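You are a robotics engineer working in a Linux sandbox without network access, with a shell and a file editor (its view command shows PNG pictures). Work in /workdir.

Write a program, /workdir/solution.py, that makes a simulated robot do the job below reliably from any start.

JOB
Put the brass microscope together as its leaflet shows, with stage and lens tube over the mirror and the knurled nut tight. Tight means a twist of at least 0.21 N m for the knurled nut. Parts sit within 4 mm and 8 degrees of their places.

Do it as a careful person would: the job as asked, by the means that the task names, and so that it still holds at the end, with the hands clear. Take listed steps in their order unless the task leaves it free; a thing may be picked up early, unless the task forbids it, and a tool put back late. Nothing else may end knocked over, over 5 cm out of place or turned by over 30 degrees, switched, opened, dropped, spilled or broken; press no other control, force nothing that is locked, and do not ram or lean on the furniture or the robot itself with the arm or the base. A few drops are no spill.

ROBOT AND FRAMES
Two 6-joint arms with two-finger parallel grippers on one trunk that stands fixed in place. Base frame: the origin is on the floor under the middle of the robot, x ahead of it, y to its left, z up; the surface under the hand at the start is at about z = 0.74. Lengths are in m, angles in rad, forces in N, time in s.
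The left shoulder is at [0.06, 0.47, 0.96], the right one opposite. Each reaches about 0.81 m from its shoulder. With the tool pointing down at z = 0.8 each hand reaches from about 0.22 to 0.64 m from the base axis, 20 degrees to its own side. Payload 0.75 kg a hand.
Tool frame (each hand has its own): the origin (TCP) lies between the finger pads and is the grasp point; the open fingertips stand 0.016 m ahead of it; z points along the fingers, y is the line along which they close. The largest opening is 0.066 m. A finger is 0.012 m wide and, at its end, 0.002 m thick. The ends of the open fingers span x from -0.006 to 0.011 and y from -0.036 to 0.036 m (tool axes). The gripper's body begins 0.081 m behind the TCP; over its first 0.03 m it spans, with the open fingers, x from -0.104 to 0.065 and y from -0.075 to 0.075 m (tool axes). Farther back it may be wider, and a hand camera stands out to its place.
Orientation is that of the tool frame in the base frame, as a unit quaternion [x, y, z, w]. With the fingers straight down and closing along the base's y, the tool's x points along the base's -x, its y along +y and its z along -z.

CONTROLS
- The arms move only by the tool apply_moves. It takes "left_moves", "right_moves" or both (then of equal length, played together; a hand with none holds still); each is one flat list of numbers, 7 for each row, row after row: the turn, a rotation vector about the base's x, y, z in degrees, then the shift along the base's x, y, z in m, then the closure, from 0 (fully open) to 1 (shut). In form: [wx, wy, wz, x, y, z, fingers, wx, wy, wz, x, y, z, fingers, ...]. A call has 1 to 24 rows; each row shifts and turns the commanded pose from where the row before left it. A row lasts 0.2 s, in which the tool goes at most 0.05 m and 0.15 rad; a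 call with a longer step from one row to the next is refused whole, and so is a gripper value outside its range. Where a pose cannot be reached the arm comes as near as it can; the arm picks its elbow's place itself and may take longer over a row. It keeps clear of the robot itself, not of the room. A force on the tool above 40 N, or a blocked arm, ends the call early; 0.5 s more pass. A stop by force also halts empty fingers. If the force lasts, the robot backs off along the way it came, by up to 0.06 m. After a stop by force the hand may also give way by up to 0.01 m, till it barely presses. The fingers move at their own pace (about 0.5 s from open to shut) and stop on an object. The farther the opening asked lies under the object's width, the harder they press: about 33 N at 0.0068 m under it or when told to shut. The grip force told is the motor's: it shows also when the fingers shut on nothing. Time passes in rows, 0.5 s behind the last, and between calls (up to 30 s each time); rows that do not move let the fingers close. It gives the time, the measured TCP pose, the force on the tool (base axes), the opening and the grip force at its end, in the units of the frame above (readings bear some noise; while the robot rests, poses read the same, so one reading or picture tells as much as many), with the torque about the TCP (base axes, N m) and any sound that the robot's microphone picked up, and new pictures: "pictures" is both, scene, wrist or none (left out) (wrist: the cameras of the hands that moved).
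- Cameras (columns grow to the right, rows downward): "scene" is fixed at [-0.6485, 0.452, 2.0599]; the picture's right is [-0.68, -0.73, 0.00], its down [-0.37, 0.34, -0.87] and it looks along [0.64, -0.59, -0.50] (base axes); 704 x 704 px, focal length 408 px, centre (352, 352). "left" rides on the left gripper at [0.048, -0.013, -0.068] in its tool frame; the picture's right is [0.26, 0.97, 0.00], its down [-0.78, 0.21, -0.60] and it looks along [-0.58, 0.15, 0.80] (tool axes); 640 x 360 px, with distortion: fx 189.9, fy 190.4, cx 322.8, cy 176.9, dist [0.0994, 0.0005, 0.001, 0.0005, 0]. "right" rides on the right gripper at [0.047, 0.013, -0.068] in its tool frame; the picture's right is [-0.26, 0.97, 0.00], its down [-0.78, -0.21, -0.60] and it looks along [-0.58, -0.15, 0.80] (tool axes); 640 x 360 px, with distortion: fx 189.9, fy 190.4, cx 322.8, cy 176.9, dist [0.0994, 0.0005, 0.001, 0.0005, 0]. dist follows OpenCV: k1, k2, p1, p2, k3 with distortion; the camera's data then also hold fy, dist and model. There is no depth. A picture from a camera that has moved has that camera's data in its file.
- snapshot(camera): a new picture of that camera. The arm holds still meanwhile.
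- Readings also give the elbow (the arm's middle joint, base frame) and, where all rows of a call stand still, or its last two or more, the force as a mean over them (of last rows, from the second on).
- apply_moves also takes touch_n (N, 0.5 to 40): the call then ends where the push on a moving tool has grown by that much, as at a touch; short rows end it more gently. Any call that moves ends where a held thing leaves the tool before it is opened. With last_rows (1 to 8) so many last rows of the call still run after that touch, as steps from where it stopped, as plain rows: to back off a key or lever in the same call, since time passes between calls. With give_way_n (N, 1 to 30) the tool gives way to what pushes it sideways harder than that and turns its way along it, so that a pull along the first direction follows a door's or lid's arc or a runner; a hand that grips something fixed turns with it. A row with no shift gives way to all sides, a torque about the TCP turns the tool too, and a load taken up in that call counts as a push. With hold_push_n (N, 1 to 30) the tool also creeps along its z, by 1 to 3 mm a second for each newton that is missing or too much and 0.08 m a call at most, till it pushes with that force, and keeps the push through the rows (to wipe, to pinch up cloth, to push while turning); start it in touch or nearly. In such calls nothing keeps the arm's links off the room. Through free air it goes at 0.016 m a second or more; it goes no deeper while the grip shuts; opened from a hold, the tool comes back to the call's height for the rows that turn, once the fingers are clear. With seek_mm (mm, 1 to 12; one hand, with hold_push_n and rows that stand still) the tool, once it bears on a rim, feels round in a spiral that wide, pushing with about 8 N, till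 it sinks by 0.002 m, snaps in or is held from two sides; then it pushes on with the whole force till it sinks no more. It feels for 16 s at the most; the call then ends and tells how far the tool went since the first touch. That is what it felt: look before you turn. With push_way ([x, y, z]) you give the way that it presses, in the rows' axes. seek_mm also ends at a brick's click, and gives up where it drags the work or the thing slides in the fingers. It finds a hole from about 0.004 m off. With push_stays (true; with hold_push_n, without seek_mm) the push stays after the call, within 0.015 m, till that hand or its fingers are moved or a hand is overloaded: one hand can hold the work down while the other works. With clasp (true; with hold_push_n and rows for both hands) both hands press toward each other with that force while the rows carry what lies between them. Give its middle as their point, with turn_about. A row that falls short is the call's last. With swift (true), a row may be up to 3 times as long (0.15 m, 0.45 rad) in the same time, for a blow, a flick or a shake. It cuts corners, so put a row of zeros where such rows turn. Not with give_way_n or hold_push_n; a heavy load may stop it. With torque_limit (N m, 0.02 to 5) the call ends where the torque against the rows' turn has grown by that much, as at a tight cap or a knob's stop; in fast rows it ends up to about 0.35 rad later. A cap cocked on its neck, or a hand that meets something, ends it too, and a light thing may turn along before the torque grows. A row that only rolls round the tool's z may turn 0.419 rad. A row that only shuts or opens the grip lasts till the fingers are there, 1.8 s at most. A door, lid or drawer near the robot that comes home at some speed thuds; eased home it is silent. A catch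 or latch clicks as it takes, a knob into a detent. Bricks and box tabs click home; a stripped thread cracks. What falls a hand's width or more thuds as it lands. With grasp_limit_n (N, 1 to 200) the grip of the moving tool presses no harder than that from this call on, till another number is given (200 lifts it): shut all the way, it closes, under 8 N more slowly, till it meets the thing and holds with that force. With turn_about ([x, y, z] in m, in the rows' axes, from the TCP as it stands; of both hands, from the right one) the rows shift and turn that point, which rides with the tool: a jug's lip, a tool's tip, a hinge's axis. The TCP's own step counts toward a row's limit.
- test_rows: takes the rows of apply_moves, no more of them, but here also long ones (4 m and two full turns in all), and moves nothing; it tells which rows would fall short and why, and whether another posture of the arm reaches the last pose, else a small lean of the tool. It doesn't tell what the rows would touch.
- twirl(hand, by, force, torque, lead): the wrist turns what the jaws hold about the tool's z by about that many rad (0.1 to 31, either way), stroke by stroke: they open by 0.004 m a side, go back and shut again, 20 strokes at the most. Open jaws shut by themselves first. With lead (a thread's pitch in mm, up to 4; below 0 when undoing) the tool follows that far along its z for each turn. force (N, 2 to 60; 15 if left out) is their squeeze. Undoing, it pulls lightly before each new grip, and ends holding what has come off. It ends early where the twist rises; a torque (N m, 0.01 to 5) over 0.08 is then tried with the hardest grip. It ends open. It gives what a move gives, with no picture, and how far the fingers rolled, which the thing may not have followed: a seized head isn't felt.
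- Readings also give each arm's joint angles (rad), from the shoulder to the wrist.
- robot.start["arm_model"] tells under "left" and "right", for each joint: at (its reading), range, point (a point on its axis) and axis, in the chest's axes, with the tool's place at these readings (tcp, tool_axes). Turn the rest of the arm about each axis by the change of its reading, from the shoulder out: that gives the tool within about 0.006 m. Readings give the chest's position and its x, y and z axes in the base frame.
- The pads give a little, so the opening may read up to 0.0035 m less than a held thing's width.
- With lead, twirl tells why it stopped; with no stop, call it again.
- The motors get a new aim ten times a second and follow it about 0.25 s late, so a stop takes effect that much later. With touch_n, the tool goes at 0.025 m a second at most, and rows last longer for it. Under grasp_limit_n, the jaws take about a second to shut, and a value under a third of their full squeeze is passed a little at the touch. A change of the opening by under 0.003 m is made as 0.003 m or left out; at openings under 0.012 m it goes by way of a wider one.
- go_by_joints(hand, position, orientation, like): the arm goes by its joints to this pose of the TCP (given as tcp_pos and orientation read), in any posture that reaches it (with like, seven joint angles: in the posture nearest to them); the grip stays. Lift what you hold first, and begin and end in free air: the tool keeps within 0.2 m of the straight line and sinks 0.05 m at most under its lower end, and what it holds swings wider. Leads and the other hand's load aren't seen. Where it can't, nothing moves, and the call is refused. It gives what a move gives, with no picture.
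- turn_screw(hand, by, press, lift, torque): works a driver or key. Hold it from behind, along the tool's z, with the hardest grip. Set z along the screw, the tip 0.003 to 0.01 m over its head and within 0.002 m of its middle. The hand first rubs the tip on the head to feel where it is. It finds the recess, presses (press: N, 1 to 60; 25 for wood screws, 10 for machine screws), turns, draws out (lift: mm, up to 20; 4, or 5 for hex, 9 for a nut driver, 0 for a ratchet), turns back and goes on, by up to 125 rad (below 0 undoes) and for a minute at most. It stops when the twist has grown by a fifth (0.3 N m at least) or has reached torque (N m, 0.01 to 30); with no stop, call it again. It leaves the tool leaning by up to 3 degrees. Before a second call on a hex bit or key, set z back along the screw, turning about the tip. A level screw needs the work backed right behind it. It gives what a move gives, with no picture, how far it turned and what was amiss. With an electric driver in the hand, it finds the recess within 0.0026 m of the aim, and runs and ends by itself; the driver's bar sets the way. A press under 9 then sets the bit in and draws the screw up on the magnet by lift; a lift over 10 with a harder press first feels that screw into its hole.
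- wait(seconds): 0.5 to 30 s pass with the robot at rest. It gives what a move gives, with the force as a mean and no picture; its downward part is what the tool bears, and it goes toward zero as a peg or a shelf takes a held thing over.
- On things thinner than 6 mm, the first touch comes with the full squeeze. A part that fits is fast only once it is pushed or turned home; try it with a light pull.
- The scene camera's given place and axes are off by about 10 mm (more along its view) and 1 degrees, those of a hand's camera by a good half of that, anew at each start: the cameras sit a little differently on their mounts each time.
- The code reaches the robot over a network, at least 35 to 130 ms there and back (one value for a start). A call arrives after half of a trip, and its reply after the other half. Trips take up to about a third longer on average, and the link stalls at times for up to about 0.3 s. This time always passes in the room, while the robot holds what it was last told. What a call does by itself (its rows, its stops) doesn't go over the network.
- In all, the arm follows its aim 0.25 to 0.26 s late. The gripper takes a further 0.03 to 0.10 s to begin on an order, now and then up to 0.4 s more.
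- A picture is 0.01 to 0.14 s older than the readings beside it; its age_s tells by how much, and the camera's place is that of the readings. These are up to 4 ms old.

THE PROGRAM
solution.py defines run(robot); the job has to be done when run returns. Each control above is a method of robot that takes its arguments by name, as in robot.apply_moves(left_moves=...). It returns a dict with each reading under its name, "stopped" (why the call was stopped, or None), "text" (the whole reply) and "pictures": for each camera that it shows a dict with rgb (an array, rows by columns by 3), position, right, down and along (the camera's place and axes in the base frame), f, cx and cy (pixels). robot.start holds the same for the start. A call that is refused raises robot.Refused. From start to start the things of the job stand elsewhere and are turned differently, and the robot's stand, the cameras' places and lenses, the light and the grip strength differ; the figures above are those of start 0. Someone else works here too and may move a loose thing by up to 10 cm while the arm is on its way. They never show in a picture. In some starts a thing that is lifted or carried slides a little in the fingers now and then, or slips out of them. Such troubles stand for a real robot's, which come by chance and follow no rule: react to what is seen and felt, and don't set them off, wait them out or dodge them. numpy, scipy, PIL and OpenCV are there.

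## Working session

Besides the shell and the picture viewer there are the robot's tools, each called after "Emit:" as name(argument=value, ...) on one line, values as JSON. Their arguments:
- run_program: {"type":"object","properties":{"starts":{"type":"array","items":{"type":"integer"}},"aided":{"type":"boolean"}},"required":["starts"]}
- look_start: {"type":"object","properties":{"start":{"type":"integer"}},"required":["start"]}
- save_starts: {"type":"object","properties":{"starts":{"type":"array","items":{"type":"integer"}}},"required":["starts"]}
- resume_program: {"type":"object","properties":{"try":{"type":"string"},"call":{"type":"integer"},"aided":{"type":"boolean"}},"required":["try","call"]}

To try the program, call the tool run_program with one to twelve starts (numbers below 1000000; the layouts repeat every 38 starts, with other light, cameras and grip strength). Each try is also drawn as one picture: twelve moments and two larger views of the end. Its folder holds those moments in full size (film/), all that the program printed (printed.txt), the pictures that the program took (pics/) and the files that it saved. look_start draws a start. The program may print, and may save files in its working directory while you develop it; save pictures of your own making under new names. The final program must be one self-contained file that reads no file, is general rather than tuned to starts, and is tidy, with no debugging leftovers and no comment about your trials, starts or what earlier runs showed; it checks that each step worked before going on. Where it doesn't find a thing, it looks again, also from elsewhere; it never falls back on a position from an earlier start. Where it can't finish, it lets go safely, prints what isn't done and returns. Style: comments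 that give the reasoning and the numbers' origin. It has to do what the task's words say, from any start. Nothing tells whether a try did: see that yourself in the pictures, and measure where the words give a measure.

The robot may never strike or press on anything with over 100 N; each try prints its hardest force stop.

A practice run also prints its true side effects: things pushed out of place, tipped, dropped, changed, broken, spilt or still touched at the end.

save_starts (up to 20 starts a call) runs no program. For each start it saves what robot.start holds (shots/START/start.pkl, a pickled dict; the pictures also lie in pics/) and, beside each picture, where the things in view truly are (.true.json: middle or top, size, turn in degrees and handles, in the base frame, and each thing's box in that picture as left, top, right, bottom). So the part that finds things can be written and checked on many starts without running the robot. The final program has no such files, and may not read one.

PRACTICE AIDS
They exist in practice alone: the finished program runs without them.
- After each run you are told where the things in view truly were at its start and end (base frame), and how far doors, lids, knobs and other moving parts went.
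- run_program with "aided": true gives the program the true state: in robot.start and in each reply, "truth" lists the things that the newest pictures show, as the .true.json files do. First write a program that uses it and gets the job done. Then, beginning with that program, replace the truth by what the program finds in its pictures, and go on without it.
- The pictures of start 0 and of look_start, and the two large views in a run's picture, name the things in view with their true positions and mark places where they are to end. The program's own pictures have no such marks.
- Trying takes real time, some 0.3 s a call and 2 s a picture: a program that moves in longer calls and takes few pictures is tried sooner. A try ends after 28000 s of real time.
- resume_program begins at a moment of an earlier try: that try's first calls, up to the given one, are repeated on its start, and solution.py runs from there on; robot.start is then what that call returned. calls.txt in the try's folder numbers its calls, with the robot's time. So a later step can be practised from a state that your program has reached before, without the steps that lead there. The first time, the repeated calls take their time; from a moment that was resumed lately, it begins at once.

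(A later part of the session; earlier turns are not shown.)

```bash
cd /workdir; cat src/h_plan.py
```

```text
# ------------------------------------------------------------------ planning
CELL = 4 * MM
CORNER = np.array([0.12, -0.52])  # of the part of the table that the hands can reach
CELLS = np.array([190, 280])
TURNS = about(2, np.arange(24) * 15 * DEG)
HOVER = 45 * MM  # over a thing before it is taken, and after it is left
ABOVE_ENTRY = 25 * MM
SPARE = 16 * MM  # the fingers open this much wider than a part
# Costs are in units of about one radian of lean.
EXTRA_MOVE, IN_THE_WAY = 2.5, 4.0


def cells_of(points):
    """The index of each point's cell in a map of the table."""
    index = np.clip(np.rint((points[..., :2] - CORNER) / CELL), 0, CELLS - 1).astype(int)
    return index[..., 0], index[..., 1]


def distance_map(points):
    empty = np.ones(CELLS, bool)
    empty[cells_of(points)] = False
    return ndimage.distance_transform_edt(empty) * CELL if len(points) else np.ones(CELLS)


def aimed(lean, heading):
    """The tool pointing down with its x to this heading, the wrist leaning that way."""
    return rot(z=heading) @ rot(y=lean) @ rot(x=np.pi)


def lean_of(tools):
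    return np.arccos(np.clip(-tools[..., 2, 2], -1, 1))


class Grip:
    """The tool's pose in a part's frame, and the opening there."""

    def __init__(self, tool, width, firm=True):
        self.tool, self.width, self.firm = tool, width, firm


@functools.lru_cache
def grips(name):
    """The grips at which only the pads touch the part."""
    part = PARTS[name]
    every = [Grip(pose(aimed(lean * DEG, side), hold.pinch) @ shift(*(0, 0, hold.depth) - FINGERTIP), hold.width, hold.firm)
             for hold in part.holds for side in hold.sides for lean in range(-135, 140, 5)]
    return [grip for grip in every if PALM.distance(part.points, grip.tool).min() > 3 * MM
            and jaws(round(grip.width / MM)).distance(part.points, grip.tool).min() > -1.5 * MM]


# The nut is turned with the tool's own axis on the screw, and the fingertips 6 mm above the nut's underside.
TURNING_GRIP = Grip(pose(aimed(0, 0), (0, 0, 6 * MM + FINGERTIP[2])), PARTS["nut"].holds[0].width)


class Stop:
    """One end of a move: the part's place, the hand's way down to it, and the loose parts in that way."""

    def __init__(self, cost=np.inf, place=None, sweep=(), blockers=()):
        self.cost, self.place, self.sweep, self.blockers = cost, place, list(sweep), set(blockers)


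class Move:
    """One hand takes a thing by `grip` and leaves it on the "table", in the "block" or at its "seat"."""

    def __init__(self, name, hand, grip, start, end, onto):
        self.name, self.hand, self.grip, self.start, self.end, self.onto = name, hand, grip, start, end, onto
        self.cost = start.cost + end.cost
        self.blockers, self.sweep = start.blockers | end.blockers, start.sweep + end.sweep


def cost_of(choice):
    return choice.cost


class Scene:
    """The things at given places, for trying moves out.

    clutter: points on everything that isn't part of the kit. table: the map of the
    cells that are known to be bare table or to lie under a part."""

    def __init__(self, hands, places, clutter, table):
        self.hands, self.places, self.clutter, self.table = hands, places, clutter, table
        self.clouds = {name: apply(place, PARTS[name].points) for name, place in places.items()}
        self.loose = {name for name in ORDER if name in places and self.clouds[name][:, 2].min() < TABLE + 3 * MM}
        self.clouds["clutter"] = clutter

    def but(self, **places):
        return Scene(self.hands, {**self.places, **places}, self.clutter, self.table)

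    def at_turn_of(self, name):
        return self.but(**{other: self.seat_of(other) for other in ORDER[:ORDER.index(name)]})

    def seat_of(self, name):
        return self.places["foot"] @ PARTS[name].seat

    def seated(self, name):
        """By the job's 4 mm and 8 degrees. Only the mirror has room to be off by a little; the others are in or out."""
        if not {name, "foot"} <= set(self.places) or any(hand.holds == name for hand in self.hands.values()):
            return False
        off = difference(self.seat_of(name), self.places[name])
        if name == "nut":
            off[5] -= np.clip(off[5], -THREAD, 0)
        turn = np.arccos(min(1, self.places[name][2, 2])) if PARTS[name].round else norm(off[:3])
        # Till the nut is tight the arm droops, and sizes are known to about a millimetre.
        return norm(off[3:]) < 4.5 * MM and turn < (6 if name == "mirror" else 8) * DEG

    def lift_for(self, name):
        """How far a thing has to go straight up from where it is to be free."""
        if name == "foot":
            return 2 * HOVER
        off = (self.places[name] - self.seat_of(name))[:3, 3]
        return max(HOVER, PARTS[name].travel + ABOVE_ENTRY - off[2]) if norm(off[:2]) < 8 * MM < off[2] + 0.02 else HOVER

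    def gaps(self, body, place, skip=()):
        """The distance to the table and to each thing nearby."""
        gaps = {"table": apply(place, body.corners)[:, 2].min() - TABLE}
        middle = apply(place, body.middle)
        for name, cloud in self.clouds.items():
            if name not in skip:
                offset = cloud - middle
                near = cloud[np.einsum("ij,ij->i", offset, offset) < (body.radius + 20 * MM) ** 2]
                if len(near):
                    gaps[name] = body.distance(near, place).min()
        return gaps

    def bodies(self, hand, joints, gap):
        """The arm's bodies with their places, and the least distance that each should keep."""
        frames = hand.arm.frames(joints + hand.belief.offset[hand.side])
        return [(PALM, frames[-1], 7 * MM), (jaws(round(gap / MM)), frames[-1], 1.5 * MM), (FOREARM, frames[3], 7 * MM)]

    def clearance(self, hand, joints, gap, carried=None):
        """The least distance that the arm, and a part (name, pose in the tool) with it, keep from anything."""
        bodies = [(body, place) for body, place, _ in self.bodies(hand, joints, gap)]
        if carried:
            bodies.append((PARTS[carried[0]].body, bodies[0][1] @ carried[1]))
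        return min(min(self.gaps(body, place, carried[:1] if carried else ()).values()) for body, place in bodies)

    def way(self, hand, goal, gap, carried=None):
        """Joint positions that lead to `goal`: up, across and down, no higher than it takes."""
        ends = np.array([hand.joints, goal])
        wanted = min(20 * MM, *[self.clearance(hand, end, gap, carried) - 2 * MM for end in ends])
        heights = hand.arm.tool(ends)[:, 2, 3]
        best = (-np.inf, None)
        # An empty hand crosses above the tallest loose part, in case one has been moved.
        far = norm(np.diff(hand.arm.tool(ends)[:, :2, 3], axis=0))[0] > 0.03
        lowest = max(heights.max(), TABLE + 0.15 * (far and not carried))
        levels = np.arange(lowest, max(1.12, lowest + 0.01), 0.03)
        for level in levels if far and heights.min() < TABLE + 0.2 else [0, *levels]:
            up, down = (hand.arm.lifted(end, np.linspace(0, max(0, level - z), 6)) for end, z in zip(ends, heights))
            corners = np.vstack([up, down[::-1]])
            way = np.vstack([np.linspace(a, b, 2 + int(np.abs(b - a).max() / 0.02)) for a, b in zip(corners, corners[1:])])
            # About every 2 cm that the palm's farthest corner goes.
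            steps = difference(hand.arm.tool(way[:-1]), hand.arm.tool(way[1:]))
            gone = np.cumsum(norm(steps[:, 3:]) + 0.15 * norm(steps[:, :3])) // 0.02
            least = np.inf
            for joints in way[1:][np.diff(gone, prepend=0) > 0]:
                least = min(least, self.clearance(hand, joints, gap, carried))
                if least < best[0]:
                    break
            if least > best[0]:
                best = (least, way)
            if least >= wanted:
                break
        if best[0] < min(wanted, 3 * MM) - 3 * MM:
            raise Trouble(f"the {hand.side} hand has no free way")
        return best[1]

    def strain(self, hand, tools, rise):
        """The cost of tool poses that are reached from `rise` above; infinite beyond the arm's reach."""
        joints = hand.joints_for(np.stack([tools, raised(tools, rise)]))
        room = hand.arm.room(joints).min(0)
        wrist = tools[..., :3, 3] - Arm.HAND * tools[..., :3, 2]
        # The palm would lie on the table, or the wrist come near the robot's mast.
        cramped = (wrist[..., 2] < TABLE + 0.1) | (norm(wrist[..., :2]) < 0.2)
        # A leaning wrist gives way under a push. Of the two ways to lean, the camera sees more from below.
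        cost = lean_of(tools) ** 2 + 0.3 * np.maximum(0, tools[..., 2, 0]) + 0.04 * np.abs(joints[0, ..., 5])
        return np.where((room > 0.02) & ~cramped, cost + 3 * np.maximum(0, 0.3 - room), np.inf)

    def check(self, hand, name, grip, place, rise, cost):
        """The stop with the part at this place, if no more than loose parts are in the way."""
        part, sweep, hit = PARTS[name], [], set()
        for height in np.linspace(0, rise, 2 + int(rise / 0.05)):
            joints = hand.joints_for(raised(place @ grip.tool, height))
            for body, at, margin in self.bodies(hand, joints, grip.width + SPARE):
                gaps = self.gaps(body, at, [name])
                # The fingertips may brush the table, and whatever the part itself rests on.
                brush = 3.5 * MM * (margin < 2 * MM)
                hit |= {other for other, gap in gaps.items() if gap < margin - brush * (other not in self.loose)}
                sweep.append((body, at))
                if hit - self.loose:
                    return Stop()
            if not np.allclose(place[:3, 2:], self.places[name][:3, 2:], atol=2 * MM):
                gaps = self.gaps(part.body, raised(place, height), [name])
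                hit |= {other for other in self.loose if gaps.get(other, 1) < 8 * MM}
                sweep.append((part.body, raised(place, height)))
        return Stop(cost + IN_THE_WAY * len(hit) + (0 if grip.firm else 0.5), place, sweep, hit)

    def stop(self, hand, name, grip, place, rise):
        """The best stop at this place; a round part may be taken from any side."""
        places = place @ TURNS if PARTS[name].round else place[None]
        # One mishap may be chance; after that, other grips get their turn.
        mishaps = sum(part == name and other.tool[:3, 2] @ grip.tool[:3, 2] > 0.93 for part, other in hand.tried)
        costs, best = self.strain(hand, places @ grip.tool, rise) + 0.4 * max(0, mishaps - 1), Stop()
        for number in np.argsort(costs):
            if costs[number] >= best.cost:
                break
            best = min(best, self.check(hand, name, grip, places[number], rise, costs[number]), key=cost_of)
        return best

    def takes(self, name):
        """Each hand and grip that can take the part, with the stop there."""
        for hand in self.hands.values():
            if hand.holds == name:
                yield hand, Grip(inv(hand.belief.local[name]), hand.gap), Stop(0, self.places[name])
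                return
        for hand in self.hands.values():
            for grip in grips(name):
                stop = self.stop(hand, name, grip, self.places[name], self.lift_for(name))
                if stop.cost < np.inf:
                    yield hand, grip, stop

    def fitting(self, hand, name, grip):
        """The stop at the part's seat."""
        return self.stop(hand, name, grip, self.seat_of(name), PARTS[name].travel + ABOVE_ENTRY) if grip.firm else Stop()

    def spots(self, name):
        """Places where the part can be left for a while: the poses, what they are on and their costs."""
        part = PARTS[name]
        spots = []
        if name == "mirror":
            spots += [(self.seat_of(name) @ turn, "seat", 0.5) for turn in TURNS]
            if "block" in self.places:
                spots += [(self.places["block"] @ PEG_HOLE @ turn, "block", 0.0) for turn in TURNS]
        taken = distance_map(np.vstack([cloud for other, cloud in self.clouds.items() if other != name]))
        room = np.minimum(taken, ndimage.distance_transform_edt(self.table) * CELL)
        grid = CORNER + CELL * np.stack(np.meshgrid(*[np.arange(0, n, 7) for n in CELLS]), -1).reshape(-1, 2)
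        grid = grid[room[cells_of(grid)] > 28 * MM]
        tilt = np.arccos(np.clip(self.places[name][2, 2], -1, 1))
        for rest in part.rests if name != "mirror" else []:
            # A part is only laid on its side as a step from upside down towards upright.
            if rest[2, 2] < 0.99 and np.arccos(rest[2, 2]) > tilt - 20 * DEG:
                continue
            for turn in TURNS[:1] if part.round and rest[2, 2] > 0.99 else TURNS[::2]:
                base = turn @ rest
                base[:2, 3] -= apply(base, part.holds[0].pinch)[:2]
                outline = apply(base, part.points[::1 + len(part.points) // 40])[:, :2]
                free = room[cells_of(grid[:, None] + outline)].min(1)
                to_work = norm(grid - apply(self.places["foot"], (0.04, 0, 0))[:2])
                costs = (30 * np.maximum(0, 35 * MM - free) + norm(grid - self.places[name][:2, 3])
                         + 100 * part.height * np.maximum(0, 0.17 - to_work))
                spots += [(shift(*at) @ base, "table", cost) for at, cost in zip(grid[free > 16 * MM], costs[free > 16 * MM])]
        return spots

    def relay(self, name, takes, keep_clear=(), later=None):
        """The best move to a spot from which the part can go on to its seat in the `later` scene; None if there is none."""
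        part, spots, later = PARTS[name], self.spots(name), later or self.at_turn_of(name)
        if not spots or not takes:
            return None
        places, own = np.array([spot[0] for spot in spots]), np.array([spot[2] for spot in spots])
        spins = TURNS[::2] if part.round else TURNS[:1]
        fits = [(hand, grip, later.fitting(hand, name, grip)) for hand in self.hands.values() for grip in grips(name)]
        legs = (self, takes), (later, [each for each in fits if each[2].cost < np.inf])
        costs = [np.array([self.strain(hand, places[:, None] @ (spins @ grip.tool), HOVER).min(1) + stop.cost
                           for hand, grip, stop in ends]).reshape(-1, len(spots)) for _, ends in legs]
        # Without a next move in sight, it helps to bring the part nearer to upright, and to between the hands.
        aimless = 12 + 6 * np.arccos(np.clip(places[:, 2, 2], -1, 1)) + 5 * norm(places[:, :2, 3] - (0.33, 0))
        hopes = own + costs[0].min(0) + np.minimum(costs[1].min(0, initial=np.inf), aimless)
        best, least, tried = None, np.inf, 0
        for spot in np.argsort(hopes):
            if hopes[spot] >= least - 0.05 or tried > 80:
                break
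            points = apply(places[spot], part.points)
            if any(body.distance(points, at).min() < 20 * MM for body, at in keep_clear):
                continue
            tried += 1
            now, onward = (min((Move(name, hand, grip, stop, scene.stop(hand, name, grip, places[spot], HOVER), spots[spot][1])
                                for hand, grip, stop in (ends[number] for number in np.argsort(cost[:, spot])[:6])),
                               key=cost_of, default=Stop()) for (scene, ends), cost in zip(legs, costs))
            total = own[spot] + now.cost + min(onward.cost, aimless[spot])
            if total < least:
                best, least = now, total
        if best:
            best.cost = least + EXTRA_MOVE
        return best

    def plan(self, name):
        """The first move of the cheapest way to bring a part to its seat, or None."""
        takes = list(self.takes(name))
        best = min((Move(name, hand, grip, stop, self.fitting(hand, name, grip), "seat") for hand, grip, stop in takes),
                   key=cost_of, default=Stop())
        if best.cost > EXTRA_MOVE + 0.5:
            best = min(best, self.relay(name, takes) or best, key=cost_of)
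        return best if best.cost < np.inf else None

    def unblocked(self, move, keep_clear=(), depth=3):
        """The move itself, or first the one that takes a loose part out of its way."""
        if move is None or not move.blockers:
            return move
        if depth == 0:
            return None
        keep_clear = [*keep_clear, *move.sweep]
        after = self.but(**{move.name: move.end.place})
        moves = [self.relay(name, list(self.takes(name)), keep_clear, after.at_turn_of(name)) for name in sorted(move.blockers)]
        best = min(filter(None, moves), key=lambda each: (len(each.blockers), each.cost), default=None)
        return self.unblocked(best, keep_clear, depth - 1)

    def with_foresight(self, move):
        """The move itself, or first the one that fetches a part which it would put out of reach."""
        after = self.but(**{move.name: move.end.place})
        for name in sorted(self.loose - {move.name} - move.blockers):
            if not any(after.takes(name)):
                early = self.unblocked(self.relay(name, list(self.takes(name)), move.sweep, after.at_turn_of(name)), move.sweep)
                if early:
                    return early
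        return self.unblocked(move)

    def turning_room(self, hand, foot):
        """A hand's joint room, with the tool upright over the post of a foot at these places."""
        tools = foot[..., None, :, :] @ PARTS["nut"].seat @ TURNS[::6] @ TURNING_GRIP.tool
        return hand.arm.room(hand.joints_for(raised(tools, 0.03))).max(-1)

    def slipping(self, goals):
        """For each place and each grip on the post, the cost of the pull that friction alone has to carry.

        That is about as much as the pads can hold on steel, so they had better push with their faces."""
        by = (goals - self.places["foot"])[..., None, :3, 3]
        along = np.array([self.places["foot"][:3, :3] @ grip.tool[:3, 1] for grip in grips("foot")])
        return 80 * np.maximum(0, norm(np.cross(by, along)) - 0.45 * norm(by))

    def slide(self, goal):
        """The best way to slide the foot to this place by its post."""
        start, best, every = self.places["foot"], Stop(), grips("foot")
        way = straight(start, goal, 0.02, 12 * DEG)
        for hand in self.hands.values():
            costs = self.strain(hand, way[[0, -1], None] @ np.array([grip.tool for grip in every]), 2 * HOVER).sum(0)
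            costs += self.slipping(goal)
            for number in np.argsort(costs)[:6]:
                if costs[number] < best.cost:
                    stops = [self.check(hand, "foot", every[number], place, 2 * HOVER, 0) for place in way]
                    if all(stop.cost < np.inf for stop in stops):
                        blockers = set().union(*[stop.blockers for stop in stops])
                        end = Stop(costs[number] + IN_THE_WAY * len(blockers), goal, sum([stop.sweep for stop in stops], []), blockers)
                        best = min(best, Move("foot", hand, every[number], Stop(0, start), end, "table"), key=cost_of)
        return best

    def plan_foot(self):
        """Where the foot should stand: the move that slides it there, or None if it stands well.

        Far from both shoulders the tool can't stand upright over the post, as the nut needs it to."""
        start = self.places["foot"]
        steps = np.arange(-10, 11) * 0.02
        # The grip on the post can only turn the foot while it slides.
        goals = np.array([moved(start, np.array([0, 0, turn * DEG, x, y, 0])) for x in steps for y in steps
                          for turn in (0, -15, 15, -30, 30) if abs(turn) * 3 * MM <= np.hypot(x, y)])
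        room = np.max([self.turning_room(hand, goals) for hand in self.hands.values()], 0)
        goals, room = goals[room > 0.17], room[room > 0.17]
        whole = difference(np.broadcast_to(start, goals.shape), goals)
        outline = PARTS["foot"].points[PARTS["foot"].points[:, 2] < 12 * MM][::4]
        ways = np.stack([apply(moved(start, by * part), outline) for by in whole for part in np.linspace(0.2, 1, 5)])
        swept = cells_of(ways.reshape(len(goals), -1, 3))
        costs = 6 * norm(whole[:, 3:]) + 0.5 * np.abs(whole[:, 2]) + 8 * np.maximum(0, 0.3 - room)
        costs += np.where(norm(whole) > 1e-6, EXTRA_MOVE / 2 + np.where(self.table[swept].all(1), 0, np.inf), 0)
        in_the_way = np.zeros(len(goals))
        for name, cloud in self.clouds.items():
            if name in self.loose or name in ("block", "clutter"):
                distances = distance_map(cloud)
                limit = min(12 * MM, distances[cells_of(apply(start, outline))].min() - 1 * MM)
                in_the_way += np.where(distances[swept].min(1) < limit, IN_THE_WAY if name in self.loose else np.inf, 0)
        tools = start @ np.array([grip.tool for grip in grips("foot")])
        taking = np.min([self.strain(hand, tools, 2 * HOVER) for hand in self.hands.values()], 0)
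        sliding = np.where(norm(whole) > 1e-6, (self.slipping(goals) + 1.5 * taking).min(1), 0)
        hopes = costs + in_the_way + sliding + self.mirror_hopes(goals)
        best, least = None, np.inf
        for number in np.argsort(hopes)[:25]:
            if hopes[number] >= least - 0.3:
                break
            move = self.slide(goals[number]) if norm(whole[number]) > 1e-6 else Stop(0)
            total = costs[number] + move.cost
            if total < least:
                # Parts that are in the foot's way will have been moved by then.
                mirror = self.but(foot=goals[number], **{name: shift(z=-1) for name in move.blockers}).plan("mirror")
                total += mirror.cost if mirror else 50
            if total < least:
                best, least = move, total
        if best is None:
            raise Trouble("there is no place for the foot where a hand can turn the nut")
        return best if isinstance(best, Move) else None

    def mirror_hopes(self, feet):
        """Roughly what the mirror's move costs for a foot at each of these places."""
        seats, hopes = feet @ PARTS["mirror"].seat, np.full(len(feet), EXTRA_MOVE + 2.0)
        for hand in self.hands.values():
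            for grip in grips("mirror"):
                # Only a wrist that leans away from the post clears it.
                if grip.tool[0, 2] < -0.17:
                    taking = self.strain(hand, self.places["mirror"] @ grip.tool, HOVER)
                    hopes = np.minimum(hopes, taking + self.strain(hand, seats @ grip.tool, HOVER))
        return hopes
```

```bash
cd /workdir; cat src/k_job.py
```

```text
# ------------------------------------------------------------------ the job
GRIP_FORCE = 30  # N
# N m beyond the wrist's friction. The job asks for 0.21, and the readings waver by about 0.06.
TWIST = 0.32
PITCH = 1.25 * MM
STROKE = 240 * DEG  # the knurl has twelve flats, so each stroke meets them as the last one left them
OVER_NUT = 19 * MM  # this much above their grip, the fingertips are 1 cm clear of the nut
DRAG = 11  # N, the foot's friction on the table
ANY_TURN = np.inf


class Job(Sight):
    def __init__(self, robot):
        super().__init__(robot)
        self.foot_placed = self.tight = False
        self.moves = collections.Counter()
        self.twists = []  # what the nut has held against in each stroke

    def fetch(self, move):
        hand, name, belief = move.hand, move.name, self.belief
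        tool = move.start.place @ move.grip.tool
        grip = inv(belief.place(name)) @ tool
        self.go(hand, raised(tool, self.scene().lift_for(name)), move.grip.width + SPARE)
        for height, tolerance in ((15 * MM, 2.5 * MM), (0, 1.2 * MM)):
            self.look(hand, name)
            if norm((belief.place(name) @ grip - tool)[:3, 3]) > 12 * MM:
                raise Trouble(f"the {name} has been moved")
            off = hand.steer(raised(belief.place(name) @ grip, height), tolerance)
        if norm(off[:2]) > 4 * MM or off[2] > 5.5 * MM:
            raise Trouble(f"the fingers didn't get round the {name}", name)
        hand.shut(GRIP_FORCE)
        if not min(hold.width for hold in PARTS[name].holds) - 5 * MM < hand.gap < move.grip.width + 4 * MM:
            hand.set_gap(move.grip.width + SPARE)
            raise Trouble(f"the fingers missed the {name}", name)
        hand.holds = name
        belief.hang(name, hand.side)
        # The pads bring the part to their middle and square it up.
        belief.loosen(name, in_pads(belief.local[name], (2, 0.7, 2 if move.grip.firm else 8), (0.5, 2, 0.5)))
        self.look(hand)

    def lift(self, hand):
        if hand.low:
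            hand.rise(self.scene().lift_for(hand.holds))
            self.look(hand)

    def release(self, hand, onto):
        name, belief = hand.holds, self.belief
        hand.step(hand.place, hand.place, push=0)
        hand.holds = None
        if onto is None:
            self.stand(name, belief.place(name))
        else:
            belief.hang(name, onto)
            belief.loosen(name, spread(1.5 * DEG, 1 * MM))
        hand.set_gap(hand.gap + SPARE + 2 * MM)
        hand.rise(self.scene().lift_for(name) if name == "foot" else HOVER)
        self.look(hand, name)

    def slide(self, hand, goal):
        """Drag the foot over the table bit by bit, as long as the post stays between the pads."""
        belief, force = self.belief, DRAG
        for _ in range(12):
            before = belief.place("foot")
            hand.drag(goal @ inv(belief.local["foot"]), force)
            belief.loosen("foot", in_pads(belief.local["foot"], (1, 1, 2), (2, 0.3, 2)))
            belief.know(None, "foot", belief.place("foot") @ shift(z=TABLE - belief.place("foot")[2, 3]), ANY_TURN, (np.inf, np.inf, MM))
            self.look(hand)
            left, gone = (norm((belief.place("foot") - place)[:2, 3]) for place in (goal, before))
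            crept = norm(apply(inv(belief.local["foot"]), FINGERTIP - (0, 0, PARTS["foot"].holds[0].depth))[:2])
            print('   drag', len(self.robot.log), f'left {left*1000:.1f} gone {gone*1000:.1f} crept {crept*1000:.1f} force {force}', self.robot.true('foot')) #DBG
            if left < 12 * MM or crept > 4.5 * MM:
                break
            if gone < 10 * MM:
                force = min(force + 3, 2 * DRAG)
        self.release(hand, None)

    def set_down(self, hand, place):
        name, belief = hand.holds, self.belief
        self.lift(hand)
        self.go(hand, raised(place, 30 * MM) @ inv(belief.local[name]))
        self.look(hand)
        tool = place @ inv(belief.local[name])
        hand.steer(raised(tool, 5 * MM), 2.5 * MM)
        for _ in range(8):
            height = hand.place[2, 3]
            hand.step(tool, tool, push=8 * MM)
            if height - hand.place[2, 3] < 0.8 * MM and height < tool[2, 3] + 4 * MM:
                break
        self.release(hand, None)

    def insert(self, hand, base, seat):
        """Let the held part down into its seat, a pose in the base's frame."""
        name, belief = hand.holds, self.belief
        part = PARTS[name]

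        def off():
            return change_from(belief.place(base) @ seat, belief.place(name))[3:]

        def tool(height, aim=(0, 0, 0)):
            return belief.place(base) @ seat @ pose(rot(z=aim[2]), (*aim[:2], height)) @ inv(belief.local[name])

        if norm(off()[:2]) < 3 * MM and off()[2] < part.snug - 3 * MM:
            hand.steer(tool(off()[2]), point=belief.local[name][:3, 3])
        else:
            self.lift(hand)
            self.go(hand, tool(part.travel + ABOVE_ENTRY))
            for height, tolerance in ((10 * MM, 2 * MM), (4 * MM, 0.8 * MM)):
                self.look(hand, base)
                hand.steer(tool(part.travel + height), tolerance, belief.local[name][:3, 3])
            print('   at entry', len(self.robot.log), off() * 1000) #DBG
        aim = last = np.zeros(3)
        stalls = 0
        for _ in range(70):
            height = off()[2]
            inside = height < part.snug - 3 * MM
            hand.step(tool(height, last), tool(height, aim), push=(8 + min(stalls, 12 if inside else 4)) * MM)
            last = aim
            print('     ', len(self.robot.log), stalls, off() * 1000, aim * 1000, difference(hand.reading, hand.command) * U) #DBG
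            if height - off()[2] > 0.8 * MM:
                if off()[2] < part.snug - 3 * MM:
                    belief.know(base, name, seat @ shift(z=off()[2]), ANY_TURN, (0.5 * MM, 0.5 * MM, np.inf))
                    aim = last = np.zeros(3)
                    stalls = 0
                continue
            if height < 3 * MM:
                break
            if stalls % 10 == 1:
                if abs(height - part.snug) < 2.5 * MM:
                    belief.know(base, name, seat @ shift(z=part.snug), ANY_TURN, (np.inf, np.inf, 0.5 * MM))
                self.look(hand)
            # It stands on a rim: rub to and fro over the hole's likely place, ever wider, and rock a square hole.
            reach = 0.45 * MM * np.sqrt(stalls)
            aim = np.array([reach * np.cos(2.4 * stalls), reach * np.sin(2.4 * stalls), 0 if part.round else 2 * DEG * np.sin(1.3 * stalls)])
            stalls += 1
            if stalls > 35:
                break
        if off()[2] > 3 * MM:
            raise Trouble(f"the {name} didn't go in")
        self.release(hand, "foot" if base != "block" else base)

    def carry_out(self, move):
        hand, name, belief = move.hand, move.name, self.belief
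        # A round part was planned for as if it stood turned towards the hand.
        end = move.end.place @ inv(move.start.place) @ belief.place(name)
        base = {"seat": PARTS[name].base, "block": "block", "table": None}[move.onto]
        seat = inv(belief.place(base)) @ end
        if move.onto == "seat":
            seat = shift(*(PARTS[name].seat - PARTS[base].seat)[:3, 3]) @ about(2, heading(seat))
        if not hand.holds:
            self.fetch(move)
        if name == "foot":
            self.slide(hand, end)
        elif base is None:
            self.set_down(hand, end)
        else:
            self.insert(hand, base, seat)

    def thread_left(self):
        return self.belief.between("foot", "nut")[0][2, 3] - PARTS["nut"].seat[2, 3] + THREAD

    def over_nut(self, hand, roll):
        """The tool with the pads' middle on the screw, and its last joint `roll` clockwise from the middle of its range."""
        tool = self.belief.place("foot") @ shift(z=self.belief.between("foot", "nut")[0][2, 3]) @ TURNING_GRIP.tool
        return tool @ about(2, roll - hand.roll_angle(hand.joints_for(tool))) @ shift(-PAD_MIDDLE)

    def take_nut(self, hand):
        """Turn back above the nut, where the hand's drift does no harm, and come down on it; returns the wrist's friction."""
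        hand.roll(-STROKE / 2 - 0.15 - hand.roll_angle(hand.joints))
        friction = np.median([hand.wind(0.03) for _ in range(5)])
        self.look(hand, "nut")
        if norm((self.over_nut(hand, -STROKE / 2) - hand.place)[:2, 3]) > 12 * MM:
            raise Trouble("the foot has been moved")
        hand.steer(raised(self.over_nut(hand, -STROKE / 2), 9 * MM), 1.5 * MM)
        self.look(hand)
        off = hand.steer(self.over_nut(hand, -STROKE / 2))
        print('   round nut', len(self.robot.log), off * 1000, 'left %.1f' % (self.thread_left() * 1000), 'friction %.2f' % friction, self.robot.true('nut'), self.robot.true('foot')) #DBG
        if norm(off[:2]) > 3 * MM or not -4 * MM < off[2] < 5.5 * MM:
            raise Trouble("the fingers didn't get round the nut")
        return friction

    def stroke(self, hand):
        """One stroke with the hardest grip; returns the greatest twist that the nut held against.

        Once the nut bears, the twist grows by about 0.015 N m a degree, and from about 0.45 N m
        on the foot turns along. So the last millimetre of the thread goes in small steps."""
        belief, friction = self.belief, self.take_nut(hand)
        lead, start = difference(hand.reading, hand.command), hand.roll_angle(hand.joints)
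        hand.shut(200)
        # The pads give by up to 3.5 mm.
        if not -4.5 * MM < hand.gap - TURNING_GRIP.width < 4 * MM:
            raise Trouble("the fingers missed the nut", "nut")
        gap, axis, left, twists = hand.gap, apply(hand.place, (PAD_MIDDLE, 0, 0)), self.thread_left(), [0.0, 0.0]
        while hand.roll_angle(hand.command_joints) < STROKE / 2 - 0.01 and np.mean(twists[-2:]) < TWIST and len(twists) < 120:
            step = 0.035 if max(twists[-2:]) > 0.12 else 0.1 if left < 1.7 * MM else STROKE / 6
            twists.append(hand.wind(min(step, STROKE / 2 - hand.roll_angle(hand.command_joints))) - friction)
            drift = apply(hand.place, (PAD_MIDDLE, 0, 0)) - axis
            # From the knurl's corners to its flats the opening shrinks by 1 mm; any more, and the nut is leaving the pads.
            if hand.halted or hand.gap < gap - 1.6 * MM or norm(drift[:2]) > 5 * MM:
                break
        print('      stroke', len(self.robot.log), 'turned %.0f' % ((hand.roll_angle(hand.joints) - start) / DEG), np.array(twists[2:][-12:]), 'gap %.1f>%.1f' % (gap * 1000, hand.gap * 1000), 'drift', drift * 1000, self.robot.true('nut'), self.robot.true('foot')) #DBG
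        # With the lead that it had before, the hand stays put when it lets go.
        hand.play(straight(hand.command, moved(hand.reading, lead))[1:])
        hand.set_gap(TURNING_GRIP.width + SPARE)
        hand.rise(OVER_NUT)
        down = np.clip(PITCH * (hand.roll_angle(hand.joints) - start) / (2 * np.pi), 0, max(0, left))
        belief.local["nut"] = belief.local["nut"] @ shift(z=-down)
        belief.loosen("nut", spread(0.3 * DEG, np.array([0.2, 0.2, 0.3]) * MM))
        belief.loosen("foot", on_level(belief.place("foot"), 1 * DEG, 1 * MM, 0, 0))
        return np.convolve(twists, (0.5, 0.5)).max()

    def tighten(self):
        belief, scene = self.belief, self.scene()
        hand = max(self.hands.values(), key=lambda hand: scene.turning_room(hand, belief.place("foot")))
        self.go(hand, raised(self.over_nut(hand, 0), HOVER), TURNING_GRIP.width + SPARE)
        self.look(hand, "nut")
        hand.steer(raised(self.over_nut(hand, 0), OVER_NUT), 2 * MM)
        # The thread takes nine full strokes.
        for _ in range(20):
            self.twists.append(self.stroke(hand))
            # A weak grip may slip a little short of the aim; that will do if it shows again and again.
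            self.tight = self.twists[-1] >= TWIST or sum(twist > 0.8 * TWIST for twist in self.twists) > 2
            if self.tight:
                break
        hand.rise(HOVER - OVER_NUT)
        self.look(hand, "nut")
        self.tight = self.tight and self.thread_left() < 2 * MM
        if not self.tight:
            raise Trouble("the nut doesn't get tight")

    def undone(self):
        scene = self.scene()
        return [name for name in ORDER if not scene.seated(name)]

    def inspect(self):
        """Look at the finished microscope afresh from several sides; tells whether all is in place."""
        belief = self.belief
        hand = min(self.hands.values(), key=lambda hand: norm(hand.arm.shoulder - belief.place("foot")[:3, 3]))
        for name in ORDER:
            belief.loosen(name, spread(1.5 * DEG, 1 * MM))
        self.tour(hand, apply(belief.place("foot"), (0.04, 0, 0)), 3)
        print('INSPECT', len(self.robot.log), *[f'{name[:3]} {change_from(self.scene().seat_of(name), belief.place(name)) * U}\n' for name in ORDER], dict(self.misses)) #DBG
        self.mind_misses(2)
        return not self.undone()

    def choose(self, due):
        """The next move towards seating this part."""
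        scene = self.scene()
        for hand in self.hands.values():
            if hand.holds:
                return scene.plan(due) if hand.holds == due else scene.relay(hand.holds, list(scene.takes(hand.holds)))
        move = None
        # The foot can be slid only while its post is bare.
        if not self.foot_placed and self.moves["foot"] < 5 and due in ORDER[:2]:
            move = scene.plan_foot()
            self.foot_placed = move is None
        move = move or scene.plan(due)
        return move and scene.with_foresight(move)

    def advance(self):
        """Do the next thing; False when nothing is left."""
        self.mind_misses(4)
        due = next(iter(self.undone()), None)
        if not self.tight and due in ("tube", "eyepiece", None) and not any(hand.holds for hand in self.hands.values()):
            self.robot.tag = 'tighten' #DBG
            self.tighten()
            return True
        if due is None:
            self.robot.tag = 'inspect' #DBG
            return not self.inspect()
        move = self.choose(due)
        if move is None or self.moves[move.name] > 9:
            raise Hopeless(f"no hand can bring the {due} to its place")
        self.moves[move.name] += 1
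        self.robot.tag = move.name #DBG
        print('MOVE', len(self.robot.log), move.hand.side, move.name, move.onto, f'lean {lean_of(move.end.place @ move.grip.tool) / DEG:.0f}', difference(move.start.place, move.end.place) * U) #DBG
        move.hand.tried.append((move.name, move.grip))
        self.carry_out(move)
        move.hand.tried.pop()
        self.confirmed.clear()
        print('  rests', change_from(self.scene().seat_of(move.name), self.belief.place(move.name)) * U if move.onto == 'seat' else difference(move.end.place, self.belief.place(move.name)) * U, self.robot.true(move.name)) #DBG
        return True

    def back_off(self, hand):
        """Take a hand up and away from what it was at."""
        if hand.holds == "foot":
            self.release(hand, None)
        elif hand.holds:
            self.lift(hand)
        elif hand.low:
            hand.set_gap(min(FULL_GAP, max(hand.gap + 8 * MM, 34 * MM)))
            hand.rise(HOVER)

    def recover(self, trouble):
        """Get clear, and find whatever is in doubt."""
        belief = self.belief
        self.doubted.update(trouble.names)
        for hand in self.hands.values():
            if hand.holds in self.doubted:
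                belief.hang(hand.holds, None)
                hand.holds = None
        for name in trouble.names:
            # What a part sits on may have been moved with it.
            if belief.parent[name] in PARTS:
                self.doubted.add(belief.parent[name])
        if "foot" in self.doubted:
            self.foot_placed = False
        for hand in self.hands.values():
            self.back_off(hand)
        if self.doubted:
            self.find_again()

    def work(self):
        self.robot.tag = 'survey' #DBG
        self.survey()
        last = None
        for _ in range(20):
            try:
                if last:
                    self.robot.tag = 'recover' #DBG
                    self.recover(last)
                while self.advance():
                    pass
                return
            except Trouble as trouble:
                print('TROUBLE', len(self.robot.log), trouble, *[self.robot.true(name) for name in trouble.names]) #DBG
                last = trouble
        raise last

    def let_go(self, hand):
        """Put down what the hand holds, on bare table if there is a way, and else just where it is."""
        try:
            self.back_off(hand)
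            scene = self.scene()
            move = hand.holds and scene.relay(hand.holds, list(scene.takes(hand.holds)))
            if move:
                self.carry_out(move)
        except Trouble:
            pass
        if hand.holds:
            hand.holds = None
            for _ in range(40):
                height = hand.place[2, 3]
                hand.step(hand.place, hand.place, push=8 * MM)
                if height - hand.place[2, 3] < 0.8 * MM:
                    break
            self.back_off(hand)

    def finish(self):
        """Leave both hands empty and clear of the work."""
        for step in (self.let_go, self.park):
            for hand in self.hands.values():
                try:
                    step(hand)
                except Trouble as trouble:
                    print(f"While taking the hands away, {trouble}.")


def run(robot):
    job = Job(robot)
    try:
        job.work()
        print("The microscope is put together and its nut is tight.")
    except (Trouble, Hopeless) as trouble:
        undone = [f"the {name} isn't in place" for name in job.undone()] + ["the nut isn't tight"] * (not job.tight)
        print(f"Stopped because {trouble}. Not done: {'; '.join(undone) or 'the last check'}.")
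    finally:
        job.finish()
```

```bash
cd /workdir; cat src/j_sight.py
```

```text
# ------------------------------------------------------------------ looking about
def in_pads(local, turn, move):
    """The covariance of a held part that shifts between the pads; the deviations go by the tool's axes."""
    change = carry_change(inv(local) @ shift(*FINGERTIP - (0, 0, 9 * MM)))
    return change @ spread(np.multiply(turn, DEG), np.multiply(move, MM)) @ change.T


def on_level(place, turn, move, tilt=0.1 * DEG, rise=0.3 * MM):
    """The covariance of a thing that rests on something level."""
    axes = carry_change(pose(place[:3, :3].T))
    return axes @ spread((tilt, tilt, turn), (move, move, rise)) @ axes.T


def resting(name, place):
    """The nearest pose in which a thing rests on the table."""
    part = PARTS[name]
    rests = np.array(part.rests)
    if part.round:
        rests = np.array([rest @ about(2, np.arctan2(*rest[2, 1::-1]) - np.arctan2(*place[2, 1::-1])) for rest in rests])
    rest = rests[np.argmax(rests[:, 2, :3] @ place[2, :3])]
    return pose(rot(z=heading(place @ inv(rest))) @ rest[:3, :3], np.r_[place[:2, 3], rest[2, 3]])


class Sight(Rig):
    """Takes the hands about the table, and keeps the belief in step with their pictures."""
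    # The share of a thing's outline that has to show: it is mostly 0.7 to 0.9 at its place, and under 0.5 elsewhere.
    GOOD = 0.55
    MIDDLE = np.array([0.48, 0.04, TABLE])  # of what both hands can reach

    def __init__(self, robot):
        super().__init__(robot)
        self.clutter, self.table = np.zeros((0, 3)), np.ones(CELLS, bool)
        self.doubted = set()  # things that may no longer be where they are believed to be
        self.confirmed = set()  # things that didn't show in a picture, but were then found where they were
        self.misses = collections.Counter()  # how many views in a row have failed to show each thing
        self.random = np.random.default_rng(0)

    def places(self):
        return {name: self.belief.place(name) for name in self.belief.things()}

    def scene(self):
        return Scene(self.hands, self.places(), self.clutter, self.table)

    def travel(self, hand, tool, gap=None):
        goal = hand.joints_for(tool)
        if hand.arm.room(goal) < -0.08:
            raise Trouble(f"the {hand.side} hand can't reach that far")
        carried = hand.holds and (hand.holds, self.belief.local[hand.holds])
        way = self.scene().way(hand, goal, max(hand.gap, gap or 0), carried)
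        if gap:
            hand.closure = max(0, 1 - gap / FULL_GAP)
        hand.follow(way, 0.025 if carried else 0.04)

    def park(self, hand):
        """High up in front of its own shoulder, clear of the work and of the other arm."""
        tool = pose(aimed(0, np.pi), hand.arm.shoulder * (1, 0.95, 1) + (0.22, 0, 0.06))
        if norm((hand.place - tool)[:3, 3]) > 0.05:
            self.travel(hand, tool)

    def go(self, hand, tool, gap=None):
        for other in self.hands.values():
            if other is not hand:
                self.park(other)
        self.travel(hand, tool, gap)

    def stand(self, name, place, turn=3 * DEG, move=4 * MM):
        """Believe that a thing rests on the table at about this place."""
        place = resting(name, place)
        self.belief.add(name, None, place, np.zeros((6, 6)))
        self.belief.loosen(name, on_level(place, turn, move))

    def fit_at(self, view, name, places, covariance, held=False):
        """Look for a thing's edges in a view, with everything at about these places."""
        from_room = inv(view.camera)
        others = [(PARTS[other].solids, from_room @ place) for other, place in places.items() if other != name]
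        view.hidden = np.zeros_like(view.fingers) if held else view.fingers
        if held:
            others.append((fingers(view.gap), view.tool))

        def on_table(rays):
            rays = rays @ from_room[:3, :3]
            far = (TABLE - view.camera[2, 3]) / np.minimum(rays[:, 2:], -1e-3)
            return (far[:, 0] < 1) & self.table[cells_of(view.camera[:3, 3] + far * rays)]

        return Fit(view, PARTS[name].solids, from_room @ places[name], covariance, others, on_table)

    def fit(self, view, name, extra=np.zeros((6, 6))):
        """Look for a thing's edges near where it is believed to be."""
        camera = view.side + " camera"
        view.camera = self.belief.place(camera)
        covariance = 1.5 * self.belief.doubt(camera, name) + spread(0.3 * DEG, 0.5 * MM) + extra
        return self.fit_at(view, name, self.places(), covariance, self.belief.parent[name] == view.side)

    def take_in(self, view, name, fit):
        # What the model's own errors leave open, more so along the line of sight.
        sight = inv(fit.place)[:3, 3]
        noise = spread(0.25 * DEG, 0.15 * MM)
        noise[3:, 3:] += np.outer(sight, sight) * 0.003 ** 2
        self.belief.measure(view.side + " camera", name, fit.information, fit.pull, noise)

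    def frame(self, view):
        """Note where a view's camera was, and what the fingers hide in it."""
        view.camera = self.belief.place(view.side + " camera")
        view.tool = inv(self.belief.local[view.side + " camera"])
        view.hidden = view.fingers = cv2.dilate(view.cover(fingers(view.gap), view.tool), np.ones((7, 7), np.uint8))

    def register(self, view, wanted=()):
        """Correct the belief by the things in a view, and tell which of them showed."""
        belief, shown = self.belief, []
        self.frame(view)
        for name in belief.things():
            if {name, belief.parent[name]} & self.doubted:
                continue
            fit = self.fit(view, name)
            if belief.parent[name] == view.side:
                # From so near, the picture tells a small tilt worse than the way of taking hold did.
                slide = in_pads(belief.local[name], (2, 12, 3), (4, 1, 4))
                free = self.fit(view, name, slide)
                if free.score > max(self.GOOD, fit.score + 0.06):
                    belief.loosen(name, slide)
                    fit = self.fit(view, name)
            elif name in wanted and (fit.score < 0.7 or fit.surprise > 25):
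                nudge = spread(np.array([2, 2, 8]) * DEG, np.array([6, 6, 3]) * MM)
                if self.fit(view, name, nudge).score > max(self.GOOD, fit.score) + 0.07:
                    belief.loosen(name, nudge)
                    fit = self.fit(view, name)
            # A small piece of an outline can match a wrong edge, so it has to be clear and just where it is expected.
            enough = 25 if fit.score > 0.75 and fit.surprise < 5 else np.clip(0.25 * fit.whole, 25, 150)
            if fit.score > self.GOOD and fit.count > enough:
                self.take_in(view, name, fit)
                shown.append(name)
                self.misses[name] = 0
            elif fit.score < 0.4 and fit.count > max(40, 0.4 * fit.whole):
                self.misses[name] += 1
        self.frame(view)
        return shown

    def review(self, views):
        """Go through earlier views again, with what is known now."""
        for view in views:
            self.belief.set_joints(view.side, view.joints)
            self.register(view)
        for hand in self.hands.values():
            self.belief.set_joints(hand.side, hand.joints)

    def look(self, hand, *wanted):
        """Take a picture, in which the wanted things have to be where they are believed to be."""
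        shown = self.register(self.picture(hand), wanted)
        # What it carries may hide the foot, and vouches for it.
        shown += [self.belief.parent[name] for name in shown]
        missing = [name for name in wanted if name not in shown and name not in self.confirmed]
        if missing:
            raise Trouble(f"the {missing[0]} isn't where it was", *missing)

    def mind_misses(self, most):
        gone = [name for name, count in self.misses.items() if count >= most]
        self.misses.subtract({name: self.misses[name] for name in gone})
        if gone:
            raise Trouble(f"the {gone[0]} no longer shows where it was", *gone)

    def viewpoints(self, hand, target, count):
        """Tool poses from which the camera looks at a point, and which differ as much as they can."""
        around, roll, away, height = self.random.uniform((0, 0, 0.03, 0.27), (7, 7, 0.24, 0.32), (3000, 4)).T
        eyes = np.c_[target[0] + away * np.cos(around), target[1] + away * np.sin(around), TABLE + height]
        cameras = about(2, around) @ about(1, np.pi + np.arctan2(away, height)) @ about(2, roll)
        cameras[:, :3, 3] = eyes
        tools = cameras @ inv(mount(hand.side))
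        joints = hand.joints_for(tools)
        fine = ((hand.arm.room(joints) > 0.15) & (np.abs(joints[:, 3]) < 0.9) & (np.abs(joints[:, 5]) < 2.3)
                & (lean_of(tools) < 42 * DEG) & (eyes[:, 0] > 0.17) & (tools[:, 2, 3] > 0.95))
        if not len(self.clutter):
            # Till the table is mapped, keep to this side of the post: the leaflet stands behind it.
            fine &= eyes[:, 0] < (self.belief.place("foot")[0, 3] + 0.03 if self.belief.things() else 0.4)
        tools, marks = tools[fine], np.c_[eyes, 0.04 * joints][fine]
        scene, chosen = self.scene(), []
        apart = 1 + norm(marks - marks.sum(0) / max(1, len(marks)))
        while len(chosen) < count and apart.max(initial=0) > 0:
            number = apart.argmax()
            if scene.clearance(hand, hand.joints_for(tools[number]), FULL_GAP) > 18 * MM:
                chosen.append(tools[number])
                apart = np.minimum(apart, norm(marks - marks[number]))
            apart[number] = 0
        return sorted(chosen, key=lambda tool: hand.joints_for(tool)[5])

    def tour(self, hand, target, count):
        """Pictures of a point from several sides."""
        views = []
        for tool in self.viewpoints(hand, target, count):
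            self.go(hand, tool, FULL_GAP)
            views.append(self.picture(hand))
            self.register(views[-1])
        return views

    def spot_foot(self, view):
        """Find the foot in one view of a hand whose error is still unknown; that takes out most of the error."""
        foot, belief = PARTS["foot"], self.belief
        self.frame(view)
        colours = Colours([view], self.MIDDLE, 0.3, 0.06)
        fits = [self.fit_at(view, "foot", {"foot": place}, on_level(place, 7 * DEG, 5 * MM, 3 * DEG, 8 * MM))
                for place in colours.likeliest(foot, list(colours.on_table(foot, foot.rests[0], self.table)), 6)]
        fit = max((fit for fit in fits if fit.count > max(120, 0.3 * fit.whole)), key=lambda fit: fit.score, default=None)
        if fit is None or fit.score < self.GOOD + 0.05:
            return False
        if "foot" not in belief.things():
            self.stand("foot", view.camera @ fit.place, 10 * DEG, 40 * MM)
        for _ in range(2):
            belief.know(view.side + " camera", "foot", fit.place, 1.5 * DEG, 3 * MM)
        return "foot" in self.register(view)

    def calibrate(self, hand):
        """Views of the foot from several sides, after a first one that shows it well."""
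        for tool in [None, *self.viewpoints(hand, self.MIDDLE, 4), *self.viewpoints(hand, self.MIDDLE, 6)]:
            if tool is not None:
                self.go(hand, tool, FULL_GAP)
            view = self.picture(hand)
            if self.spot_foot(view):
                return [view, *self.tour(hand, apply(self.belief.place("foot"), (0.04, 0, 0)), 4)]
        raise Trouble(f"the {hand.side} camera doesn't find the microscope's foot")

    def with_load(self, name, place):
        """Where everything is if this thing, with what it carries, is at this place."""
        places = self.places()
        for other in places:
            if self.belief.parent[other] == name:
                places[other] = place @ self.belief.local[other]
        return {**places, name: place}

    def match(self, views, name, place):
        """The pose near this one that suits the views, and the share of the outline that shows in the better ones."""
        points = apply(place, PARTS[name].inside)
        sizes = []
        for view in views:
            view.hidden = view.fingers
            sizes.append(max(0, pixels_of(view, points)[1].mean() - 0.5) / norm(view.camera[:3, 3] - points[0]))
        views = [views[number] for number in np.argsort(sizes)[::-1][:7] if sizes[number] > 0]
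        # Only what rests on the table is known to stand level.
        free = points[:, 2].min() > TABLE + 6 * MM
        for turn, move in ((7 * DEG, 3 * MM), (1.5 * DEG, 1.2 * MM)):
            covariance = on_level(place, turn, move, turn / 3 if free else 0.5 * DEG, move if free else 0.8 * MM)
            fits = [(view, self.fit_at(view, name, self.with_load(name, place), covariance)) for view in views]
            fits = sorted((each for each in fits if each[1].count > 25), key=lambda each: -each[1].score)
            fits = fits[:max(2, (2 * len(fits) + 2) // 3)]
            score = np.mean([fit.score for _, fit in fits]) if len(fits) > 1 else 0
            if score < self.GOOD - 0.1:
                break
            place = changed(place, np.median([fit.step for _, fit in fits], 0))
            place = place if free else resting(name, place)
        return score, place

    def candidates(self, colours, name, table, count):
        """Where a part may be: on the table, in the block, and if it was found before, also where it
        was, on the way to its seat, or lying."""
        part, places = PARTS[name], self.places()
        # A part hides up to 8 cm of the table round its middle.
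        open_cells = ndimage.distance_transform_edt(~ndimage.binary_fill_holes(table)) * CELL < 0.08
        open_cells[[0, -1]] = open_cells[:, [0, -1]] = False
        for other in set(places) - self.doubted - {name}:
            cloud = apply(places[other], PARTS[other].points)
            open_cells &= distance_map(cloud[cloud[:, 2] < TABLE + 10 * MM]) > 6 * MM
        found = colours.likeliest(part, list(colours.on_table(part, part.rests[0], open_cells)), count)
        if name == "block":
            # Its colour tells little about where its ends are, and which is which.
            found = [place @ shift(x) @ turn for place in found[:count // 3] for x in np.arange(-4, 5) * 16 * MM for turn in TURNS[::12]]
        if name == "mirror" and "block" in places:
            found += list(places["block"] @ PEG_HOLE @ TURNS)
        if name in places:
            found.append(places[name])
        if name in places and name in ORDER:
            seat = places["foot"] @ part.seat
            heights = np.arange(-8 * MM, part.travel, CELL)
            found += list(seat @ TURNS) if name == "mirror" else colours.likeliest(part, [raised(seat, z) for z in heights], 3)
            found += colours.likeliest(part, [place for rest in part.rests[1:] for place in colours.on_table(part, rest, open_cells)], 2 * count)
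        return found

    def overlap(self, name, place):
        """How much of a thing at this place would lie inside one that is known."""
        points, most = apply(place, PARTS[name].inside), 0
        for other in set(self.belief.things()) - self.doubted - {name}:
            local = apply(inv(self.belief.place(other)), points)
            # Only above the table can one part sit in another's hole.
            inside = PARTS[other].stuff_at(local) >= 0 if points[:, 2].min() > TABLE + 6 * MM else PARTS[other].body.distance(local) < 0
            most = max(most, inside.mean() * (self.belief.parent[other] != name))
        return most

    def search(self, views, colours, names, table):
        """Find these things in the views; returns the ones that are still missing.

        The clearest finds count first. They rule out false ones, and show where the mirror may stand."""
        missing = set(names)
        for count, least in ((4, self.GOOD + 0.15), (4, self.GOOD + 0.1), (10, self.GOOD + 0.05)):
            found = [(*self.match(views, name, place), name) for name in PARTS if name in missing
                     for place in self.candidates(colours, name, table, count)]
            for score, place, name in sorted(found, key=lambda each: -each[0]):
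                if score > 0.45: print('    cand', count, name, f'{score:.2f}', place[:3, 3] * 1000, place[2, :3], round(heading(place) / DEG), round(self.overlap(name, place), 2)) #DBG
                if name in missing and score > least and self.overlap(name, place) < 0.25:
                    missing.remove(name)
                    self.doubted.discard(name)
                    self.settle(name, place)
        return missing

    def settle(self, name, place):
        """Believe that a thing is where it was just found."""
        belief = self.belief
        if name in belief.things() and norm(difference(belief.place(name), place)[3:]) < 4 * MM:
            self.confirmed.add(name)
        if apply(place, PARTS[name].inside)[:, 2].min() < TABLE + 6 * MM:
            self.stand(name, place, 2 * DEG, 2 * MM)
            return
        base = "foot" if norm((inv(belief.place("foot") @ PARTS[name].seat) @ place)[:2, 3]) < 15 * MM else "block"
        belief.add(name, base, inv(belief.place(base)) @ place, np.zeros((6, 6)))
        belief.loosen(name, spread(2 * DEG, 1.5 * MM))

    def survey(self):
        """Find the kit and map the table."""
        views = []
        for hand, aside in zip(self.hands.values(), ((0, 0.18, 0), (0, -0.23, 0))):
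            views += self.calibrate(hand)
            views += self.tour(hand, apply(self.belief.place("foot"), (0.07, 0, 0)) + aside, 3)
        for attempt in range(4):
            self.review(views)
            colours = Colours(views, self.MIDDLE, 0.44, 0.07)
            missing = self.search(views, colours, set(PARTS) - set(self.belief.things()), map_table(views, self.places())[0])
            if not missing:
                break
            # Someone may have moved a thing meanwhile, so the oldest views make way for new ones.
            views = views[len(views) // 2:]
            for hand, side in zip(self.hands.values(), (1, -1)):
                views += self.tour(hand, self.MIDDLE + (0.1 * (-1) ** attempt, 0.2 * side, 0), 5)
        self.review(views)
        self.table, self.clutter = map_table(views, self.places())
        if missing - {"block"}:
            raise Trouble(f"the {' and the '.join(sorted(missing))} can't be found")

    def find_again(self):
        """Look round the doubted things' last places, and then farther afield."""
        for x, y in ((0, 0), (0, 0), (0, 0), (-0.1, 0.15), (-0.1, -0.15), (0.1, 0.15), (0.1, -0.15)):
            first = next(name for name in PARTS if name in self.doubted)
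            middle = np.r_[self.belief.place(first)[:2, 3] + (x, y), TABLE]
            hands = sorted((hand for hand in self.hands.values() if not hand.holds), key=lambda hand: norm(hand.arm.shoulder - middle))
            # What is out of reach is looked at from nearer by.
            views = []
            for hand, target in ((hand, middle + part * (self.MIDDLE - (0.1, 0, 0) - middle)) for part in (0, 0.3, 0.6) for hand in hands):
                if len(views) < 4:
                    views += self.tour(hand, target, 6 - len(views))
            colours = Colours(views, middle, 0.24, 0.22)
            # What the foot or the block carries can be found only after it.
            for names in ({"foot", "block"}, set(ORDER)):
                if "foot" not in self.doubted or "foot" in names:
                    self.search(views, colours, names & self.doubted, self.table)
                    self.review(views)
            if not self.doubted:
                return
        raise Hopeless(f"the {' and the '.join(sorted(self.doubted))} can't be found")
```

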